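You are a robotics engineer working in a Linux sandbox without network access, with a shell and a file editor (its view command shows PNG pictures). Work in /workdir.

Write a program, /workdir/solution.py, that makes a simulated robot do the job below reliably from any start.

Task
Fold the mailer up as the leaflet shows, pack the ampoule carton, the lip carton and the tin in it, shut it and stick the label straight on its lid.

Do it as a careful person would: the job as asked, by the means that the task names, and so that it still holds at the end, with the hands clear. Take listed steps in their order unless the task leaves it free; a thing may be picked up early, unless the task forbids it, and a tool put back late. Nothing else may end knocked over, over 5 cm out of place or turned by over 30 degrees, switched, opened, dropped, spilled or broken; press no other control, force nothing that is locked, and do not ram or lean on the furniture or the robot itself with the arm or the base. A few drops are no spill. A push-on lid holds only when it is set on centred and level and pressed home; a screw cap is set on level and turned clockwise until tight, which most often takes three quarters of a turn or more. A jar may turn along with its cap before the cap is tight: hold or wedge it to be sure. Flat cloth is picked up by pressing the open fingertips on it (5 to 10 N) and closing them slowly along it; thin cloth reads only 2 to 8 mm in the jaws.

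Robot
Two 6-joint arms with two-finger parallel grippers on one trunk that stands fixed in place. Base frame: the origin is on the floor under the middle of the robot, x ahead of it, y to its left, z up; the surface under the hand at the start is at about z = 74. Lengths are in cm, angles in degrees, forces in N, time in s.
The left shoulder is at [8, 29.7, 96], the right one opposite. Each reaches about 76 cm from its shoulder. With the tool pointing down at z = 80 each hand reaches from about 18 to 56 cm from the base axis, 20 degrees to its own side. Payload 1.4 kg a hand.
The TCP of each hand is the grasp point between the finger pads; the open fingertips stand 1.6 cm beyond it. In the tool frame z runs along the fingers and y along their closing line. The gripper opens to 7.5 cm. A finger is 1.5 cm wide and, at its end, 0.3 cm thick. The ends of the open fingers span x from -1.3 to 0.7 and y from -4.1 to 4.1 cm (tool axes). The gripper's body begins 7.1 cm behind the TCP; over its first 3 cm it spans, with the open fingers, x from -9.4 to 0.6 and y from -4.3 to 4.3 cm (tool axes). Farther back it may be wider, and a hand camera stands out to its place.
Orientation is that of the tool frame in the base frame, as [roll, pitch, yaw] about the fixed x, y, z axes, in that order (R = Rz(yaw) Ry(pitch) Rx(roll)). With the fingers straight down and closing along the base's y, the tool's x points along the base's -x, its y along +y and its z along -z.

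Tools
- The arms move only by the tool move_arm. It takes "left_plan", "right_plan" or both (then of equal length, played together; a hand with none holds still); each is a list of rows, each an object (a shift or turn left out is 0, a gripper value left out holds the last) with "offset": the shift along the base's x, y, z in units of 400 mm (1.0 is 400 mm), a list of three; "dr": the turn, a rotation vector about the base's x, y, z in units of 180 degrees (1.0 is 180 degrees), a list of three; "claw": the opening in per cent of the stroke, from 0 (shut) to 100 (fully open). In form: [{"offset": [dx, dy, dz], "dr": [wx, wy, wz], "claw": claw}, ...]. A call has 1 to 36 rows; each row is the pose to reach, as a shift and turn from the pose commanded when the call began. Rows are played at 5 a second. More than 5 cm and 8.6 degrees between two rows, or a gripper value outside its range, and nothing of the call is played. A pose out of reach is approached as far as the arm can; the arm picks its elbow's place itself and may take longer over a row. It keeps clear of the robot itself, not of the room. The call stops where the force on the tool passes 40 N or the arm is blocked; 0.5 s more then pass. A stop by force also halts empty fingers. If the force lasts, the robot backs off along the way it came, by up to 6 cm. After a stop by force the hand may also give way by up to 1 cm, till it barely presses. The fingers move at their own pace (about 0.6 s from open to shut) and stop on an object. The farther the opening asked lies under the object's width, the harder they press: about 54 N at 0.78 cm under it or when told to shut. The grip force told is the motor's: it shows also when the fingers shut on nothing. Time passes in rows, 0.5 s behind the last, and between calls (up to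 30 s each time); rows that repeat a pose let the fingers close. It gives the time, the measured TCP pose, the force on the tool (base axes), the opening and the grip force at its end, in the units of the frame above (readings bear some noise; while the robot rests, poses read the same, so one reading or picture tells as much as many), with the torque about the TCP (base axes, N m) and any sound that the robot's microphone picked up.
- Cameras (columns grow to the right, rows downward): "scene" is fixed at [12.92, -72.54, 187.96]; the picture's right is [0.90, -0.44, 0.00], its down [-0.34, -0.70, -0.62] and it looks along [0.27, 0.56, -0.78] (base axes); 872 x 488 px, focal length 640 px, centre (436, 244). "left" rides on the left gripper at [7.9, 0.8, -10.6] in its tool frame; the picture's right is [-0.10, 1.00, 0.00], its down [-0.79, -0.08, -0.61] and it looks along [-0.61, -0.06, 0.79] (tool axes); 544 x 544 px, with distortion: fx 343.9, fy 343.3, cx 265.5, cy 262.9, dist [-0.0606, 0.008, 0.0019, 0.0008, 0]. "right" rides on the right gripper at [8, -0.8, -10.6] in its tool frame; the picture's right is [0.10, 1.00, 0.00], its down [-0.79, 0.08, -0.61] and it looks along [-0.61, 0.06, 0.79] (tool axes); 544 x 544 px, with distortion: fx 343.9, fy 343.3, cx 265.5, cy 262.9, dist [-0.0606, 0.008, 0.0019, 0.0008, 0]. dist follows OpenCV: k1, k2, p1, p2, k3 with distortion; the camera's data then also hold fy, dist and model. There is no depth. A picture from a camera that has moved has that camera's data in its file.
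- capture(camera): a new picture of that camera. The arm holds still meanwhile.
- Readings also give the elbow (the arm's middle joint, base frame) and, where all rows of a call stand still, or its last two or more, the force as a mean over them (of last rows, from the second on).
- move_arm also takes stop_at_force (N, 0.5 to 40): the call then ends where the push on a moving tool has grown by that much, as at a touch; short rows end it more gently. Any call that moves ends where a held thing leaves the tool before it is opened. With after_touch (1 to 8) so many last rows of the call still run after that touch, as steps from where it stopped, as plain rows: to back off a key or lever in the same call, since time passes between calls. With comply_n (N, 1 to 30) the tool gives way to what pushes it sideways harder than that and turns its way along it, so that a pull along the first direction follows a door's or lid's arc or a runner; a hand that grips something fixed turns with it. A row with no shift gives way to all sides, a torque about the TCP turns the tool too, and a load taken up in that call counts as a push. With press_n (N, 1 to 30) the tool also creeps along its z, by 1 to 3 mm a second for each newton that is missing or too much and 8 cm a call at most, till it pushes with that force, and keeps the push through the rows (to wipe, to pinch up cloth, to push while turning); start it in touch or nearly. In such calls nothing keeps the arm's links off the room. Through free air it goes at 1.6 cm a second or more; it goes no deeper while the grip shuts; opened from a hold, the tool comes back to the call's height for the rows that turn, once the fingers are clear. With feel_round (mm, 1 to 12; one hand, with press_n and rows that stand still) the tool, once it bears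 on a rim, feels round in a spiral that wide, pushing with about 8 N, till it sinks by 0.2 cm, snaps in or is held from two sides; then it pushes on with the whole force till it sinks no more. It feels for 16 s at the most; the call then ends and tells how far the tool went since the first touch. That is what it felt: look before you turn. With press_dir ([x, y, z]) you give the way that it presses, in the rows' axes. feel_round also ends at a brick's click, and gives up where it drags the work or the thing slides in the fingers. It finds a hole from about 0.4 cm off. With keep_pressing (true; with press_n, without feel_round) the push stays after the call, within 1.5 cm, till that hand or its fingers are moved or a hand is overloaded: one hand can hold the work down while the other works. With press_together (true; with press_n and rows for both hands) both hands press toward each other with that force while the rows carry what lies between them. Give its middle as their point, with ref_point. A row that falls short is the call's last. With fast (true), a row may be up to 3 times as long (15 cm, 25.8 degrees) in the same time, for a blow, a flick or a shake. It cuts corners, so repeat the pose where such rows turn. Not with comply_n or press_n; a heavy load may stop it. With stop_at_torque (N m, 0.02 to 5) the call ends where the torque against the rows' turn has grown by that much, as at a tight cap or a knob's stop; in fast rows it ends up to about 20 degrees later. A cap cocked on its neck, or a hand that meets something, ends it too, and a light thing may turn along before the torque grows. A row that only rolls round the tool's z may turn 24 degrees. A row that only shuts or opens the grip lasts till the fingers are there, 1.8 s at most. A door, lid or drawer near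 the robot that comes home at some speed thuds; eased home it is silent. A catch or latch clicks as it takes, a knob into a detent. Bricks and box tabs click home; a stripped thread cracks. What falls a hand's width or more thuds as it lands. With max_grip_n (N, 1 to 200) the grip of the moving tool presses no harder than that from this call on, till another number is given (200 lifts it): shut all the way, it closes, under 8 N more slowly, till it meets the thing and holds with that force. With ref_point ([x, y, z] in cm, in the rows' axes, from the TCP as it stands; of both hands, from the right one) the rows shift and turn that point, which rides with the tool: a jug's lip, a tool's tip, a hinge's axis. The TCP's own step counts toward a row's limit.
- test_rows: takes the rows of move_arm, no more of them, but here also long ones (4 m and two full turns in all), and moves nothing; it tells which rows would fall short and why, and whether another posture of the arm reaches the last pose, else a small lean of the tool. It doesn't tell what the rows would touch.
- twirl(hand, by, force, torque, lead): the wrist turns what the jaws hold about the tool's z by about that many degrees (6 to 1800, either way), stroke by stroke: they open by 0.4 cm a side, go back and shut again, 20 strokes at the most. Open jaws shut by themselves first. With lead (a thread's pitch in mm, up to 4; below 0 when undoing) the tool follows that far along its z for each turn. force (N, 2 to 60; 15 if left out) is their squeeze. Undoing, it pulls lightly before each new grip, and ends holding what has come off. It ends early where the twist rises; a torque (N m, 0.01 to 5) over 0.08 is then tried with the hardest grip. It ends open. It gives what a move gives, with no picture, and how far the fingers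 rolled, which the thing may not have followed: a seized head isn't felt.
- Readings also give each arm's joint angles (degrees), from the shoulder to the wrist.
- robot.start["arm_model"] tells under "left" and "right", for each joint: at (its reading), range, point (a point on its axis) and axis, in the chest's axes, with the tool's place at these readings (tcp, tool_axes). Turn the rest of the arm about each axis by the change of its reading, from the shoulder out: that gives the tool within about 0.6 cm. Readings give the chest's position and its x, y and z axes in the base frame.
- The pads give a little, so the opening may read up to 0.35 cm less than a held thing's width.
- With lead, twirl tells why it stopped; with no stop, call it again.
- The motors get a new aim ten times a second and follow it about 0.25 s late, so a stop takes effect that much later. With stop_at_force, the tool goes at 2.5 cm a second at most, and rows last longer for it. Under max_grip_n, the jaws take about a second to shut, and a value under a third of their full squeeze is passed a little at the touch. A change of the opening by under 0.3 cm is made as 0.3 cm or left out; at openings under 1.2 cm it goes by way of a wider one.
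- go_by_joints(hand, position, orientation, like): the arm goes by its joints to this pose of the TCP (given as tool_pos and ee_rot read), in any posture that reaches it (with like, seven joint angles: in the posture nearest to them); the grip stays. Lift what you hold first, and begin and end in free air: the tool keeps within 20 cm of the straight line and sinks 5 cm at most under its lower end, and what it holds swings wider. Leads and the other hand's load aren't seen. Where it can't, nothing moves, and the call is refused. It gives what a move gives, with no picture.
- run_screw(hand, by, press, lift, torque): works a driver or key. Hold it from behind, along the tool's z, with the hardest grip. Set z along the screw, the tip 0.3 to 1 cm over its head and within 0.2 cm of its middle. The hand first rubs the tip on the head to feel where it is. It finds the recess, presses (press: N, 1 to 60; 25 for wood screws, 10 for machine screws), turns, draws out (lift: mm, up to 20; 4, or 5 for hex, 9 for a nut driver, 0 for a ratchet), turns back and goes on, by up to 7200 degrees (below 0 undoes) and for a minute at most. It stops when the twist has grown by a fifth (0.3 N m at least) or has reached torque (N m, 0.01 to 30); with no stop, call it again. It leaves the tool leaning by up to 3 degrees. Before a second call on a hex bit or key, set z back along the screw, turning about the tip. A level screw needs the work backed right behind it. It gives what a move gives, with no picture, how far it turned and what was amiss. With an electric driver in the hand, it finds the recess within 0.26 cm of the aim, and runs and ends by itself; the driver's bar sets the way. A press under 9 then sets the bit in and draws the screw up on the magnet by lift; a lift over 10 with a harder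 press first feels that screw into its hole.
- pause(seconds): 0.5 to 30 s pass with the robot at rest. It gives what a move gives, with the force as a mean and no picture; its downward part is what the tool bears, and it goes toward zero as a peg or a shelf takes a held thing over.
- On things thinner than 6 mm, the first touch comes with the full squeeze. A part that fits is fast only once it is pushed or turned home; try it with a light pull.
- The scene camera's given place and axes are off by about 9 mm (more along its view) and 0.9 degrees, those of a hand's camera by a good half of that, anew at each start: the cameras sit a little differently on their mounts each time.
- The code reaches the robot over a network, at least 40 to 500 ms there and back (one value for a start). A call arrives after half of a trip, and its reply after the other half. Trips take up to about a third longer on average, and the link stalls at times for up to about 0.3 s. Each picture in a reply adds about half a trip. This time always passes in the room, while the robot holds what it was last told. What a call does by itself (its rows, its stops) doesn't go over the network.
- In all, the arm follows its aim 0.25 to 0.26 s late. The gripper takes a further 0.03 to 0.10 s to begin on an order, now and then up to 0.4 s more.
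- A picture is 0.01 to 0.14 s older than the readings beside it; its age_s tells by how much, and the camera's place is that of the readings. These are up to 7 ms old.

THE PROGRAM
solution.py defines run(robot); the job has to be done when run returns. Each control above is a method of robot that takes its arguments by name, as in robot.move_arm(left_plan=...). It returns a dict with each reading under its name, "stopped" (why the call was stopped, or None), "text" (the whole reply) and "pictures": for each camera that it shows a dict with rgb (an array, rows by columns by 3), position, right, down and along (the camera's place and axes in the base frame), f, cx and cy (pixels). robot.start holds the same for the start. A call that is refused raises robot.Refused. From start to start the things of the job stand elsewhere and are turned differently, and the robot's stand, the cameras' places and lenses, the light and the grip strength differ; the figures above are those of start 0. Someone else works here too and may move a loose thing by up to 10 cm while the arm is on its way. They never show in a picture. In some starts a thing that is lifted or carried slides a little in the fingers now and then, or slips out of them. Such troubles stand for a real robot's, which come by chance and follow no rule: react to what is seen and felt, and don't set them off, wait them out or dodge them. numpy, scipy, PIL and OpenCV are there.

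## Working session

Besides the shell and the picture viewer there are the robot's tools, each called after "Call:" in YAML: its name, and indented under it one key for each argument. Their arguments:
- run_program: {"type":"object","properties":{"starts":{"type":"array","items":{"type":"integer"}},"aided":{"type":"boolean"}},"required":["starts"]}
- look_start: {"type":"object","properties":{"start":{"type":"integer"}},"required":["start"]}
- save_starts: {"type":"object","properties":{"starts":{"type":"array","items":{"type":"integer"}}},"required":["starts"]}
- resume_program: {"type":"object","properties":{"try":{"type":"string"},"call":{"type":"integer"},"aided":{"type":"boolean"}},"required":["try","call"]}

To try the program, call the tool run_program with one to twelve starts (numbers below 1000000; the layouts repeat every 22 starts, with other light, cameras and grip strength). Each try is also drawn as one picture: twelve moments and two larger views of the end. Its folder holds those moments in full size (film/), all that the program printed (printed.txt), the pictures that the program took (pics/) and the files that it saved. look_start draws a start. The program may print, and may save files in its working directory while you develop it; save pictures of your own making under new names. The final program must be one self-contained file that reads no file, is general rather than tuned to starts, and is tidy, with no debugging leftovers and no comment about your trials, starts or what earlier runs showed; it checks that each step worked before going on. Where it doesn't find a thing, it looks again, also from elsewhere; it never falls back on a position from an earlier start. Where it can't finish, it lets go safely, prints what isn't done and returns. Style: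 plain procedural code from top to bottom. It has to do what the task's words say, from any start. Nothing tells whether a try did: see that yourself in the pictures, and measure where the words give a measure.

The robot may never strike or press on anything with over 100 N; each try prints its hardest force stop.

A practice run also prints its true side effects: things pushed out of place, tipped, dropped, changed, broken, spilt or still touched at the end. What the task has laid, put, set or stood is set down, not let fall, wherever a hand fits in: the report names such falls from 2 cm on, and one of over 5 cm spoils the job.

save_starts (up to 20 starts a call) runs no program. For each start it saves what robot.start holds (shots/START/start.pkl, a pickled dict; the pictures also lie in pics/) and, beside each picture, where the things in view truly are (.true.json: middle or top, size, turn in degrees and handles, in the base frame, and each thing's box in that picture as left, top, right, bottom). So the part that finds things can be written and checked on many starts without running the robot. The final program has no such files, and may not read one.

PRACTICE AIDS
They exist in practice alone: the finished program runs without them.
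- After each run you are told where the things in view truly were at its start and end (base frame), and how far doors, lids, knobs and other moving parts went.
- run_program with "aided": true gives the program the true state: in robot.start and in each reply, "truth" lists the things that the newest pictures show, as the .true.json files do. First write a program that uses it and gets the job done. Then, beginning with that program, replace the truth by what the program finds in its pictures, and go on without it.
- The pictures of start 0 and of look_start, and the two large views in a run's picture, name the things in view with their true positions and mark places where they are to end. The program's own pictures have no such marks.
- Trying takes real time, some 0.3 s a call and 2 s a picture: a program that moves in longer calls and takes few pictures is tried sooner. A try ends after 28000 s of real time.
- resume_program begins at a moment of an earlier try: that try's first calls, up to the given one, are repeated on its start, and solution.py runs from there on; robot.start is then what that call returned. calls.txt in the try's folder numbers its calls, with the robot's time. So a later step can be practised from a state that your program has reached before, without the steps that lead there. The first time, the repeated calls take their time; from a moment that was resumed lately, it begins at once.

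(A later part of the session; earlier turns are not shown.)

```bash
cd /workdir && grep -vE " cap " runs/066_start9/log.txt | cut -c1-175 | sed -n '/fold_front_ear_right/,$p' | grep -vE "lead_round" | head -150
```

```text
== 086_fold_front_ear_right t=136.6
   fit l ok sh 0.72 st 0.01 n491 cam 0.0 0.2 M 37.0 -1.2 -92 (d 1.4 -0.1 0.4)
#90 hold_front_wall l tip 3.9 -6.1 4.2 err 0.4 -0.2 -0.3 F 1 1 2 g3.0 | 35.6,-1.1,-92 t0 fw:89 lfe:-40 rfe:-40
#91 pinch l tip 3.9 -6.1 4.2 err 0.4 -0.2 -0.3 F 0 0 2 g0.26 | 35.5,-1.1,-92 t0 fw:86 lfe:-40 rfe:-40
#92 hold_front_wall l tip 4.2 -6.2 4.1 err 0.7 -0.3 -0.4 F 3 -1 15 g0.26 | 35.5,-1.1,-92 t0 fw:86 lfe:-40 rfe:-40
   fit r ok sh 0.68 st 0.02 n544 cam 0.0 0.2 M 36.8 -0.9 -91 (d 1.3 0.2 0.7)
   TEXT stopped in row 4 (right hand): the force on the tool passed its limit at 40 [] [0.5, -0.2, 0.5] [-0.9, -1.4, 1.9]
#94 pinch_fold r tip 13.0 -11.8 4.6 err 1.4 -0.3 2.2 F 1 -1 2 g4.62 | 35.5,-1.1,-92 t0 fw:85 lfe:-40 rfe:-41
PRINT Trying again, as a hand was stopped on its way.
#95 back_off l tip 3.7 -5.8 4.2 err 0.0 0.0 -0.0 F -1 0 -0 g2.04 | 35.9,-0.8,-91 t0 fw:85 lfe:-40 rfe:-36
#95 back_off r tip 13.0 -11.8 4.6 err 0.0 -0.1 -0.0 F -1 -1 2 g6.4 | 35.9,-0.8,-91 t0 fw:85 lfe:-40 rfe:-36
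#96 back_off l tip 7.6 -6.4 15.5 err 0.2 -0.1 0.1 F -0 -1 -2 g2.04 | 35.9,-0.8,-91 t0 fw:85 lfe:-40 rfe:-36
#97 back_off r tip 17.2 -12.6 15.6 err 0.1 0.0 0.1 F -2 -0 -2 g6.4 | 35.9,-0.8,-91 t0 fw:85 lfe:-40 rfe:-36
   fit l ok sh 0.65 st 0.01 n1095 cam 0.0 0.0 M 37.2 -0.7 -91 (d 1.3 0.1 0.0) fw:85/85 rfe:-37/-36
   fit r ok sh 0.67 st 0.00 n1093 cam 0.1 0.3 M 37.1 -0.4 -91 (d 1.2 0.4 -0.0) fw:85/85 rfe:-37/-36
   fit r ok sh 0.69 st 0.01 n930 cam 0.1 0.1 M 37.2 -0.5 -91 (d 1.3 0.3 0.1) fw:86/85 rfe:-36/-36
   fit l ok sh 0.76 st 0.01 n827 cam 0.0 0.1 M 37.2 -0.5 -91 (d 1.3 0.3 -0.1) fw:86/85 rfe:-36/-36
   fit r ok sh 0.80 st 0.01 n473 cam 0.1 0.2 M 37.1 -0.6 -91 (d 1.2 0.2 -0.4) fw:86/85 rfe:-36/-36
   fit l ok sh 0.82 st 0.02 n468 cam 0.1 0.3 M 37.0 -0.4 -91 (d 1.1 0.4 -0.1) fw:86/85 rfe:-36/-36
== 109_fold_front_ear_right t=176.5
   fit l ok sh 0.74 st 0.01 n461 cam 0.1 0.2 M 37.1 -0.8 -91 (d 1.2 -0.0 -0.1)
#113 hold_front_wall l tip 3.9 -6.4 4.2 err 0.4 -0.5 -0.3 F -0 0 2 g3.0 | 35.9,-0.8,-91 t0 fw:85 lfe:-40 rfe:-36
#114 pinch l tip 4.0 -6.3 4.1 err 0.5 -0.4 -0.4 F 1 -1 1 g0.22 | 35.3,-0.9,-91 t0 fw:86 lfe:-40 rfe:-36
#115 hold_front_wall l tip 4.2 -6.4 3.9 err 0.7 -0.5 -0.6 F 1 -2 13 g0.22 | 35.3,-0.9,-91 t0 fw:86 lfe:-40 rfe:-36
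   fit r ok sh 0.67 st 0.01 n528 cam 0.0 0.1 M 36.5 -0.6 -91 (d 1.2 0.3 0.1)
#117 pinch_fold r tip 12.1 -11.5 2.0 err 0.3 -0.2 -0.4 F 0 1 4 g4.59 | 35.3,-0.9,-91 t0 fw:86 lfe:-40 rfe:-32
#128 pinch_fold r tip 8.1 -4.6 2.1 err 0.5 0.0 -0.3 F 2 -2 0 g2.63 | 35.4,-0.9,-91 t0 fw:86 lfe:-40 rfe:143
#129 pinch_fold r tip 7.9 -5.2 2.3 err 0.3 0.4 -0.3 F -2 5 0 g0.52 | 35.5,-0.8,-91 t0 fw:85 lfe:-40 rfe:172
#130 fold_front_ear r tip 14.2 -5.0 8.1 err 0.0 0.1 -0.0 F -1 -2 -3 g4.51 | 35.5,-0.8,-91 t0 fw:86 lfe:-40 rfe:93
   fit r ok sh 0.62 st 0.02 n835 cam 0.0 0.1 M 36.8 -0.6 -90 (d 1.3 0.2 0.6) rfe:95/93
#132 release l tip 3.6 -5.6 4.3 err 0.2 -0.1 -0.2 F 1 -2 -3 g0.22 | 35.6,-1.0,-91 t0 fw:86 lfe:-40 rfe:93
#133 release l tip 3.5 -5.5 4.5 err 0.1 0.0 0.0 F -1 2 -2 g3.03 | 35.7,-1.1,-91 t0 fw:85 lfe:-40 rfe:93
#134 release l tip 3.7 -5.7 11.4 err 0.3 -0.1 -0.1 F -0 0 -4 g3.03 | 35.7,-1.1,-91 t0 fw:85 lfe:-40 rfe:93
== 134_fold_front_ear_left t=211.4
   fit r ok sh 0.60 st 0.01 n684 cam 0.0 0.1 M 37.0 -0.3 -91 (d 1.3 0.8 0.3)
#138 hold_front_wall r tip 3.8 -6.2 4.1 err 0.3 -0.3 -0.4 F -0 0 1 g3.0 | 35.7,-1.1,-91 t0 fw:85 lfe:-40 rfe:93
#139 pinch r tip 3.7 -6.1 4.1 err 0.2 -0.2 -0.4 F 3 -1 3 g0.22 | 35.4,-1.1,-91 t0 fw:86 lfe:-40 rfe:93
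#140 hold_front_wall r tip 4.0 -6.0 4.1 err 0.5 -0.1 -0.4 F 0 0 17 g0.22 | 35.4,-1.1,-91 t0 fw:86 lfe:-40 rfe:93
   fit l ok sh 0.76 st 0.01 n411 cam 0.0 0.0 M 36.5 -0.5 -91 (d 1.1 0.6 0.3)
#142 pinch_fold l tip 12.1 -11.9 2.2 err 0.5 -0.5 -0.2 F 2 1 1 g4.55 | 35.4,-1.1,-91 t0 fw:86 lfe:-38 rfe:93
#153 pinch_fold l tip 8.3 -4.8 2.1 err 0.8 -0.2 -0.4 F 4 -1 -0 g2.66 | 35.4,-1.1,-91 t0 fw:86 lfe:142 rfe:93
#154 pinch_fold l tip 8.1 -5.3 2.3 err 0.5 0.3 -0.3 F -1 7 0 g0.48 | 35.5,-1.1,-92 t0 fw:85 lfe:172 rfe:93
#155 fold_front_ear l tip 14.6 -5.4 8.0 err 0.4 -0.2 -0.1 F -2 -1 -2 g4.55 | 35.5,-1.1,-92 t0 fw:86 lfe:93 rfe:93
   fit l ok sh 0.58 st 0.01 n821 cam 0.1 0.1 M 36.8 -0.6 -91 (d 1.3 0.5 0.6) lfe:95/93
#157 release r tip 3.4 -5.8 4.5 err 0.1 -0.1 0.0 F -3 3 -4 g0.22 | 35.4,-1.0,-91 t1 fw:85 lfe:93 rfe:93
#158 release r tip 3.2 -5.5 4.9 err -0.1 0.1 0.4 F -3 4 -2 g3.03 | 35.5,-0.9,-91 t0 fw:84 lfe:93 rfe:92
#159 release r tip 3.3 -5.7 11.6 err 0.0 -0.0 0.1 F 1 -0 -2 g3.03 | 35.5,-0.9,-91 t0 fw:84 lfe:93 rfe:92
== 159_lay_straight t=242.7
== 159_lift_side_flap_left t=242.7
   fit r ok sh 0.53 st 0.01 n1961 cam 0.1 0.3 M 37.2 -0.2 -91 (d 1.7 0.7 -0.3)
#163 hold_down r tip 3.2 -0.0 2.1 err 0.2 -0.0 -0.2 F -1 1 4 g0.0 | 35.5,-0.9,-91 t0 fw:84 lfe:93 rfe:92
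#164 hold_down r tip 3.6 -0.3 -0.2 err 0.6 -0.3 -0.5 F 2 -3 27 g0.0 | 35.5,-0.9,-91 t0 fw:84 lfe:93 rfe:92
#165 crease l tip 26.2 0.0 2.5 err 0.2 0.0 -0.5 F -1 -0 2 g0.0 | 35.5,-0.9,-91 t0 fw:84 rfe:92
   fit l ok sh 0.62 st 0.02 n644 cam 0.1 0.1 M 36.9 -0.3 -91 (d 1.4 0.6 0.1)
#167 pry l tip 26.3 -0.4 -0.1 err 0.4 -0.4 -0.1 F -0 -0 11 g0.0 | 35.5,-0.9,-91 t0 fw:84 rfe:92
#168 pry l tip 24.0 -0.1 -0.1 err -0.6 -0.1 0.1 F 7 -4 2 g0.0 | 35.5,-0.9,-91 t0 fw:84 rfe:92
floor -0.11 edge -0.64
#169 pry l tip 20.0 -0.3 5.2 err -1.7 -0.3 -0.1 F 1 -0 -2 g0.0 | 35.5,-0.9,-91 t0 fw:84 lfe:93 liw:4 lwT:3 rfe:92
#170 pry l tip 26.2 -0.4 2.6 err 0.2 -0.4 -0.4 F 1 -0 1 g0.0 | 35.5,-0.9,-91 t0 fw:84 liw:4 lwT:3 rfe:92
   fit l ok sh 0.65 st 0.03 n575 cam 0.1 0.1 M 36.7 -0.5 -91 (d 1.2 0.4 -0.1) liw:7/4
#172 pry l tip 26.1 -0.4 -0.1 err 0.2 -0.4 -0.0 F 1 -0 13 g0.0 | 35.5,-0.9,-91 t0 fw:84 liw:4 lwT:3 rfe:92
#173 pry l tip 24.2 -0.3 -0.0 err -0.4 -0.3 0.1 F 5 -1 -0 g0.0 | 35.5,-0.9,-91 t0 fw:84 liw:4 lwT:3 rfe:92
floor -0.10 edge -0.40
#174 pry l tip 21.5 -0.2 5.1 err -0.5 -0.2 -0.2 F 4 -2 -1 g0.0 | 35.5,-0.9,-91 t0 fw:84 lfe:93 liw:28 lwT:28 rfe:92
#175 pry l tip 26.4 -0.4 2.7 err 0.4 -0.4 -0.3 F 0 1 2 g0.0 | 35.5,-0.9,-91 t0 fw:84 liw:9 lwT:9 rfe:92
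   fit l ok sh 0.62 st 0.03 n565 cam 0.0 0.0 M 36.8 -0.5 -91 (d 1.3 0.4 -0.1) liw:18/9
#177 crease l tip 26.5 -0.3 4.4 err 0.3 -0.3 -0.3 F -2 -2 1 g0.0 | 35.5,-0.9,-91 t0 fw:84 lfe:93 liw:9 lwT:9 rfe:92
#178 crease l tip 19.4 -0.1 4.7 err 1.0 -0.1 -0.4 F 4 5 0 g0.0 | 35.5,-0.9,-91 t0 fw:84 lfe:93 liw:28 low:7 lwT:30 rfe:92
#179 crease l tip 24.9 -0.1 6.8 err 0.2 -0.1 0.0 F -0 -1 -2 g0.0 | 35.5,-0.9,-91 t0 fw:84 lfe:93 liw:10 lwT:10 rfe:92
   fit l ok sh 0.61 st 0.01 n822 cam 0.0 0.1 M 36.8 -0.5 -91 (d 1.3 0.4 0.2) low:0/7 lwT:17/10 liw:4/10
== 181_fold_back_ear_left t=282.2
   fit r ok sh 0.62 st 0.01 n1199 cam 0.1 0.2 M 37.0 -0.2 -91 (d 1.5 0.7 -0.1)
#185 hold_down r tip 3.3 3.7 2.1 err 0.3 -0.3 -0.2 F -1 1 2 g0.0 | 35.5,-0.9,-91 t0 fw:84 liw:10 lwT:10 rfe:92
#186 hold_down r tip 3.7 3.4 -0.2 err 0.7 -0.6 -0.6 F 2 -4 27 g0.0 | 35.5,-0.9,-91 t0 fw:84 liw:10 lwT:10 rfe:92
#187 crease l tip 17.0 8.1 2.8 err 0.3 -0.4 -0.2 F -1 1 1 g0.0 | 35.5,-0.9,-91 t0 fw:84 liw:10 lwT:10 rfe:92
   fit l ok sh 0.56 st 0.01 n912 cam 0.1 0.1 M 37.0 -0.3 -91 (d 1.5 0.6 -0.1)
#189 pry l tip 16.9 8.1 -0.0 err 0.2 -0.4 0.0 F 1 2 9 g0.0 | 35.5,-0.9,-91 t0 fw:84 liw:10 lwT:10 rfe:92
#190 pry l tip 14.8 8.2 0.1 err -0.6 -0.3 0.1 F 7 -5 2 g0.0 | 35.5,-0.9,-91 t0 fw:84 liw:10 lwT:10 rfe:92
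floor -0.01 edge -0.62
#191 pry l tip 13.5 8.2 3.6 err 0.4 -0.3 -0.5 F 6 -1 -0 g0.0 | 35.5,-0.9,-91 t0 fw:84 lbe:42 liw:10 lwT:10 rfe:92
#192 pry l tip 17.1 8.5 3.1 err 0.4 -0.0 0.1 F 1 -2 2 g0.0 | 35.5,-0.9,-91 t0 fw:84 lbe:16 liw:10 lwT:10 rfe:92
   fit l ok sh 0.62 st 0.01 n768 cam 0.1 0.0 M 36.9 -0.6 -91 (d 1.4 0.3 -0.3) lbe:14/16
#194 crease l tip 17.6 8.1 3.2 err 0.3 -0.4 -0.6 F -0 3 0 g0.0 | 35.5,-0.9,-91 t0 fw:84 lbe:16 liw:10 lwT:10 rfe:92
#195 crease l tip 7.4 8.1 0.5 err 0.8 -0.4 -0.4 F 3 -1 8 g0.0 | 35.5,-0.9,-91 t0 fw:84 lbe:172 lfe:93 lwT:10 rfe:92
#196 crease l tip 14.8 8.3 7.8 err 0.2 -0.2 -0.1 F -1 -0 -2 g0.0 | 35.5,-0.9,-91 t0 fw:84 lbe:96 liw:10 lwT:10 rfe:92
   fit l ok sh 0.57 st 0.00 n754 cam 0.0 0.1 M 37.1 -0.6 -91 (d 1.6 0.3 -0.1) lbe:101/96
== 198_fold_back_ear_right t=312.2
   fit l ok sh 0.53 st 0.00 n1340 cam 0.0 0.1 M 36.9 -0.8 -91 (d 1.4 0.1 -0.3)
#202 hold_down l tip 3.4 3.8 2.0 err 0.4 -0.2 -0.2 F -0 2 2 g0.0 | 35.5,-0.9,-91 t0 fw:84 lbe:96 lfe:93 lwT:10
#203 hold_down l tip 3.7 3.5 -0.0 err 0.7 -0.5 -0.4 F 0 2 28 g0.0 | 35.5,-0.9,-91 t0 fw:84 lbe:96 lfe:93 lwT:10
#204 crease r tip 17.0 8.3 2.9 err 0.3 -0.2 -0.1 F -1 -1 3 g0.0 | 35.5,-0.9,-91 t0 fw:84 lbe:96 lfe:93
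   fit r ok sh 0.64 st 0.01 n786 cam 0.1 0.0 M 37.0 -0.6 -91 (d 1.5 0.3 -0.1)
#206 pry r tip 16.9 8.4 -0.0 err 0.2 -0.1 -0.0 F -0 0 10 g0.0 | 35.5,-0.9,-91 t0 fw:84 lbe:96 lfe:93
#207 pry r tip 14.8 8.5 0.0 err -0.6 0.0 0.1 F 8 -4 2 g0.0 | 35.5,-0.9,-91 t0 fw:84 lbe:96 lfe:93
floor -0.05 edge -0.60
#208 pry r tip 13.0 8.5 4.1 err -0.1 0.0 0.0 F 6 -4 -0 g0.0 | 35.5,-0.9,-91 t0 fw:84 lbe:96 lfe:93 rbe:51 rfe:92
#209 pry r tip 17.1 8.4 2.8 err 0.4 -0.1 -0.2 F 1 -5 1 g0.0 | 35.5,-0.9,-91 t0 fw:84 lbe:96 lfe:93 rbe:22
   fit r ok sh 0.63 st 0.01 n733 cam 0.0 0.0 M 36.9 -0.3 -91 (d 1.4 0.6 0.4) rbe:19/22
#211 crease r tip 17.4 8.5 3.6 err 0.1 -0.0 -0.2 F 0 -1 2 g0.0 | 35.5,-0.9,-91 t0 fw:84 lbe:96 lfe:93 rbe:22
#212 crease r tip 7.0 8.5 0.7 err 0.5 -0.0 -0.2 F 1 0 7 g0.0 | 35.5,-0.9,-91 t0 fw:84 lbe:96 lfe:93 rbe:172 rfe:92
#213 crease r tip 15.0 8.5 7.8 err 0.3 -0.0 -0.1 F -0 -0 -2 g0.0 | 35.5,-0.9,-91 t0 fw:84 lbe:96 lfe:93 rbe:96
   fit r ok sh 0.56 st 0.01 n820 cam 0.0 0.1 M 37.0 -0.4 -91 (d 1.5 0.5 0.2) rbe:97/96
== 215_roll_left_side t=342.5
#218 true_up r tip 9.9 11.6 9.5 err -0.3 0.8 0.7 F -4 7 0 g4.0 | 35.5,-0.9,-91 t0 fw:84 lbe:96 lfe:93 lwT:10 rbe:96
   fit l ok sh 0.56 st 0.01 n1305 cam 0.0 0.1 M 37.1 -0.6 -91 (d 1.6 0.3 0.1)
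#220 hold_down l tip 5.4 -1.4 2.1 err 0.4 -0.4 -0.2 F -1 0 2 g0.0 | 35.5,-0.9,-91 t0 fw:84 lbe:96 lfe:93 lwT:10 rbe:96 rfe:92
#221 hold_down l tip 5.3 -1.6 0.4 err 0.3 -0.6 -0.0 F -0 1 11 g0.0 | 35.5,-0.9,-91 t0 fw:84 lbe:96 lfe:93 lwT:10 rbe:96 rfe:92
#222 raise_back_wall r tip 10.0 11.4 9.3 err -0.2 0.6 0.5 F -3 7 1 g4.0 | 35.5,-0.9,-91 t0 fw:84 lbe:96 lfe:93 lwT:10 rbe:96 rfe:92
   fit r ok sh 0.59 st 0.00 n653 cam 0.0 0.1 M 38.0 -0.1 -91 (d 2.5 0.8 -0.0) bw:-0/0
PRINT Trying again, as the right hand cannot reach a place.
#224 back_off l tip 4.3 -2.0 0.6 err -0.5 0.4 0.2 F -0 0 10 g1.78 | 35.5,-0.8,-91 t0 fw:84 lbe:96 lfe:93 lwT:10 rbe:96 rfe:92
#224 back_off r tip 10.7 10.2 8.9 err 0.2 -0.4 -0.4 F 0 -2 -2 g5.81 | 35.5,-0.8,-91 t0 fw:84 lbe:96 lfe:93 lwT:10 rbe:96 rfe:92
#225 back_off l tip 7.4 -8.5 9.3 err 2.6 -2.8 -2.5 F -0 0 -1 g1.81 | 33.5,0.3,-89 t0 fw:78 lfe:86 lwT:10 rbe:96
#227 true_up l tip 33.1 -5.6 26.4 err 0.1 -0.0 0.4 F 0 -4 -2 g7.51 | 33.5,0.3,-89 t0 fw:78 rbe:96 rfe:92
#229 true_up r tip 33.2 -4.7 26.3 err 0.2 -0.3 0.3 F 1 -5 -5 g7.51 | 33.5,0.3,-89 t0 lfe:86 liw:10 lwT:10 rfe:92
#234 true_up r tip 15.0 -5.6 26.3 err -0.0 0.1 0.3 F -1 4 4 g7.51 | 33.5,0.3,-89 t0 fw:78 lbe:96 lfe:86 liw:10 lwT:10 rfe:92
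   fit l ok sh 0.54 st 0.01 n1072 cam 0.0 0.0 M 34.7 0.7 271 (d 1.2 0.4 0.1) bw:-1/-0 rbe:94/96
   fit r ok sh 0.53 st 0.01 n1010 cam 0.1 0.2 M 34.6 0.8 -89 (d 1.1 0.5 -0.0) bw:-1/-0 rbe:99/96
   fit r ok sh 0.63 st 0.01 n962 cam 0.1 0.1 M 34.7 0.7 -89 (d 1.2 0.4 0.1) bw:-2/-0 rbe:97/96
   fit l ok sh 0.63 st 0.00 n864 cam 0.0 0.0 M 34.7 0.7 -89 (d 1.2 0.4 0.0) bw:-1/-0 rbe:94/96
   fit r ok sh 0.62 st 0.01 n649 cam 0.0 0.2 M 34.6 0.7 -89 (d 1.1 0.4 -0.1) bw:-1/-0 rbe:102/96
   fit l ok sh 0.62 st 0.02 n595 cam 0.0 0.1 M 34.5 0.8 -89 (d 1.0 0.5 -0.1) bw:-1/-0 rbe:102/96
== 240_roll_left_side t=381.6
  choose hold_down l {'place': (3, -1), 'lean': 20, 'forward': 10, 'yaw': 50} cost 3.6 margin 25 q3 124 strain 5 room 0.6 (0.9s) cloud 0.6 ball 29 row 4/6 at [-6. -7.  7.] tab
   fit l ok sh 0.60 st 0.01 n1443 cam 0.1 0.1 M 35.0 0.5 -89 (d 1.5 0.2 0.2)
#244 hold_down l tip 2.9 -0.9 2.3 err -0.1 0.1 0.0 F -1 1 2 g0.0 | 33.5,0.3,-89 t0 fw:78 lbe:96 lfe:86 lwT:10 rbe:96 rfe:92
#245 hold_down l tip 3.1 -1.2 0.3 err 0.1 -0.2 -0.1 F 2 -4 11 g0.0 | 33.5,0.3,-89 t0 fw:78 lbe:96 lfe:86 lwT:10 rbe:96 rfe:92
#246 raise_back_wall r tip 10.2 10.8 8.8 err 0.0 -0.0 0.0 F 3 -10 -1 g4.0 | 33.5,0.3,-89 t0 fw:78 lbe:96 lfe:86 lwT:10 rbe:96 rfe:92
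   fit r ok sh 0.60 st 0.00 n647 cam 0.0 0.1 M 35.5 1.0 -89 (d 2.0 0.7 -0.1) bw:-1/-0
#248 raise_back_wall r tip 10.6 9.9 1.4 err 0.4 -0.6 -0.4 F 5 -10 1 g4.0 | 33.5,0.3,-89 t0 fw:78 lbe:96 lfe:86 rbe:96 rfe:92
#249 pinch r tip 10.1 10.3 1.5 err -0.1 -0.3 -0.3 F 1 -3 2 g0.18 | 33.5,0.2,-90 t0 fw:78 lbe:96 lfe:86 rbe:90 rfe:92
#250 raise_back_wall r tip 10.2 6.1 5.2 err -0.0 -0.2 -0.1 F 1 -1 7 g0.18 | 33.6,0.2,-89 t0 bw:64 fw:78 lbe:96 lfe:86 rbe:90 rfe:92
#251 raise_back_wall r tip 10.3 9.0 3.7 err 0.1 -0.1 -0.3 F 2 -4 0 g0.18 | 33.6,0.2,-89 t0 bw:29 fw:81 lbe:96 lfe:86 rbe:90 rfe:92
#252 raise_back_wall r tip 10.2 9.1 3.7 err 0.0 -0.0 -0.3 F 2 -4 0 g4.0 | 33.6,0.2,-89 t0 bw:25 fw:81 lbe:96 lfe:86 rbe:90 rfe:92
#253 raise_back_wall r tip 10.4 5.9 10.4 err 0.2 0.2 0.2 F -3 6 -0 g4.0 | 33.6,0.2,-89 t0 bw:25 fw:81 lbe:96 lfe:86 lwT:10 rbe:90 rfe:92
#254 raise_back_wall r tip 10.5 8.7 10.7 err 0.3 -0.2 -0.0 F 2 -7 0 g4.0 | 33.6,0.2,-89 t0 bw:25 fw:81 lbe:96 lfe:86 lwT:10 rbe:90 rfe:92
   fit r ok sh 0.39 st 0.01 n565 cam 0.1 0.0 M 33.6 0.1 -89 (d -0.0 -0.1 0.2) bw:18/25
#256 raise_back_wall r tip 10.2 9.5 2.9 err 0.0 0.1 -0.4 F 2 -6 2 g4.0 | 33.6,0.2,-89 t0 bw:25 fw:81 lbe:96 lfe:86 rbe:90 rfe:92
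#257 pinch r tip 9.8 9.4 2.7 err -0.4 0.1 -0.5 F -0 -1 1 g0.22 | 33.7,0.0,-90 t0 bw:23 fw:81 lbe:96 lfe:86 rbe:88 rfe:92
#258 raise_back_wall r tip 10.4 3.9 3.9 err 0.2 -0.3 -0.8 F -0 2 4 g0.22 | 32.9,-0.4,-95 t3 bw:86 fw:81 lbe:96 lfe:86 rbe:84 rfe:92
#260 roll_left_side r tip 10.4 3.9 4.0 err 0.2 -0.3 -0.7 F 1 1 14 g0.22 | 32.9,-0.3,-94 t3 bw:86 fw:81 lbe:96 lfe:86 rbe:84 rfe:92
  choose roll_side l {'forward': 20} cost 14.5 margin 19 q3 128 strain 0 room 0.0 (0.0s) cloud 0.0 ball 44 row 3/21 at [-28.  -1.   2.] table 4.3 beam 0.6 arm 9.8
  TRAVEL left roll_side room -0.5 margin 25 cloud 1.9 ball 22 row 0/12 at [-9.  7. 20.] table 10.7 beam 0.6 arm 0.5
   fit l ok sh 0.39 st 0.03 n1010 cam 0.2 0.6 M 33.9 0.1 -93 (d 1.1 0.4 1.0) bw:86/86 lfe:78/86 lbe:102/96
#263 roll_side l tip 22.5 -0.2 1.2 err 0.2 0.5 0.2 F 4 2 -2 g0.0 | 32.8,-0.3,-94 t3 bw:86 liw:13 lwT:13 rbe:85 rfe:93
   TEXT stopped in row 28 (left hand): the held thing left the tool; the commanded  [] [0.8, -0.9, -0.5] [1.1, 1.1, 0.1]
#265 roll_side l tip 8.7 -0.1 3.8 err 0.0 0.6 0.3 F 2 1 4 g3.66 | 33.2,-0.4,-97 t2 lbe:89 lfe:89 liw:81 low:88 lwT:63 rbe:82 rfe:90
#266 seat_tabs l tip 10.1 -0.9 0.8 err 0.2 -0.9 -0.6 F -4 3 -0 g0.85 | 33.0,-0.3,-96 t2 lbe:90 lfe:90 liw:112 low:90 lwT:68 rbe:82 rfe:91
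#267 seat_tabs l tip 9.8 -0.6 3.2 err 0.1 -0.6 -0.1 F 1 -0 -4 g1.52 | 32.8,-0.2,-96 t2 lbe:90 lfe:90 liw:110 low:90 lwT:62 rbe:83 rfe:92
#268 seat_tabs l tip 10.0 -0.7 3.3 err 0.3 -0.7 -0.0 F 0 1 0 g0.85 | 32.8,-0.2,-95 t2 lbe:90 lfe:90 liw:115 low:90 lwT:65 rbe:83 rfe:92
```

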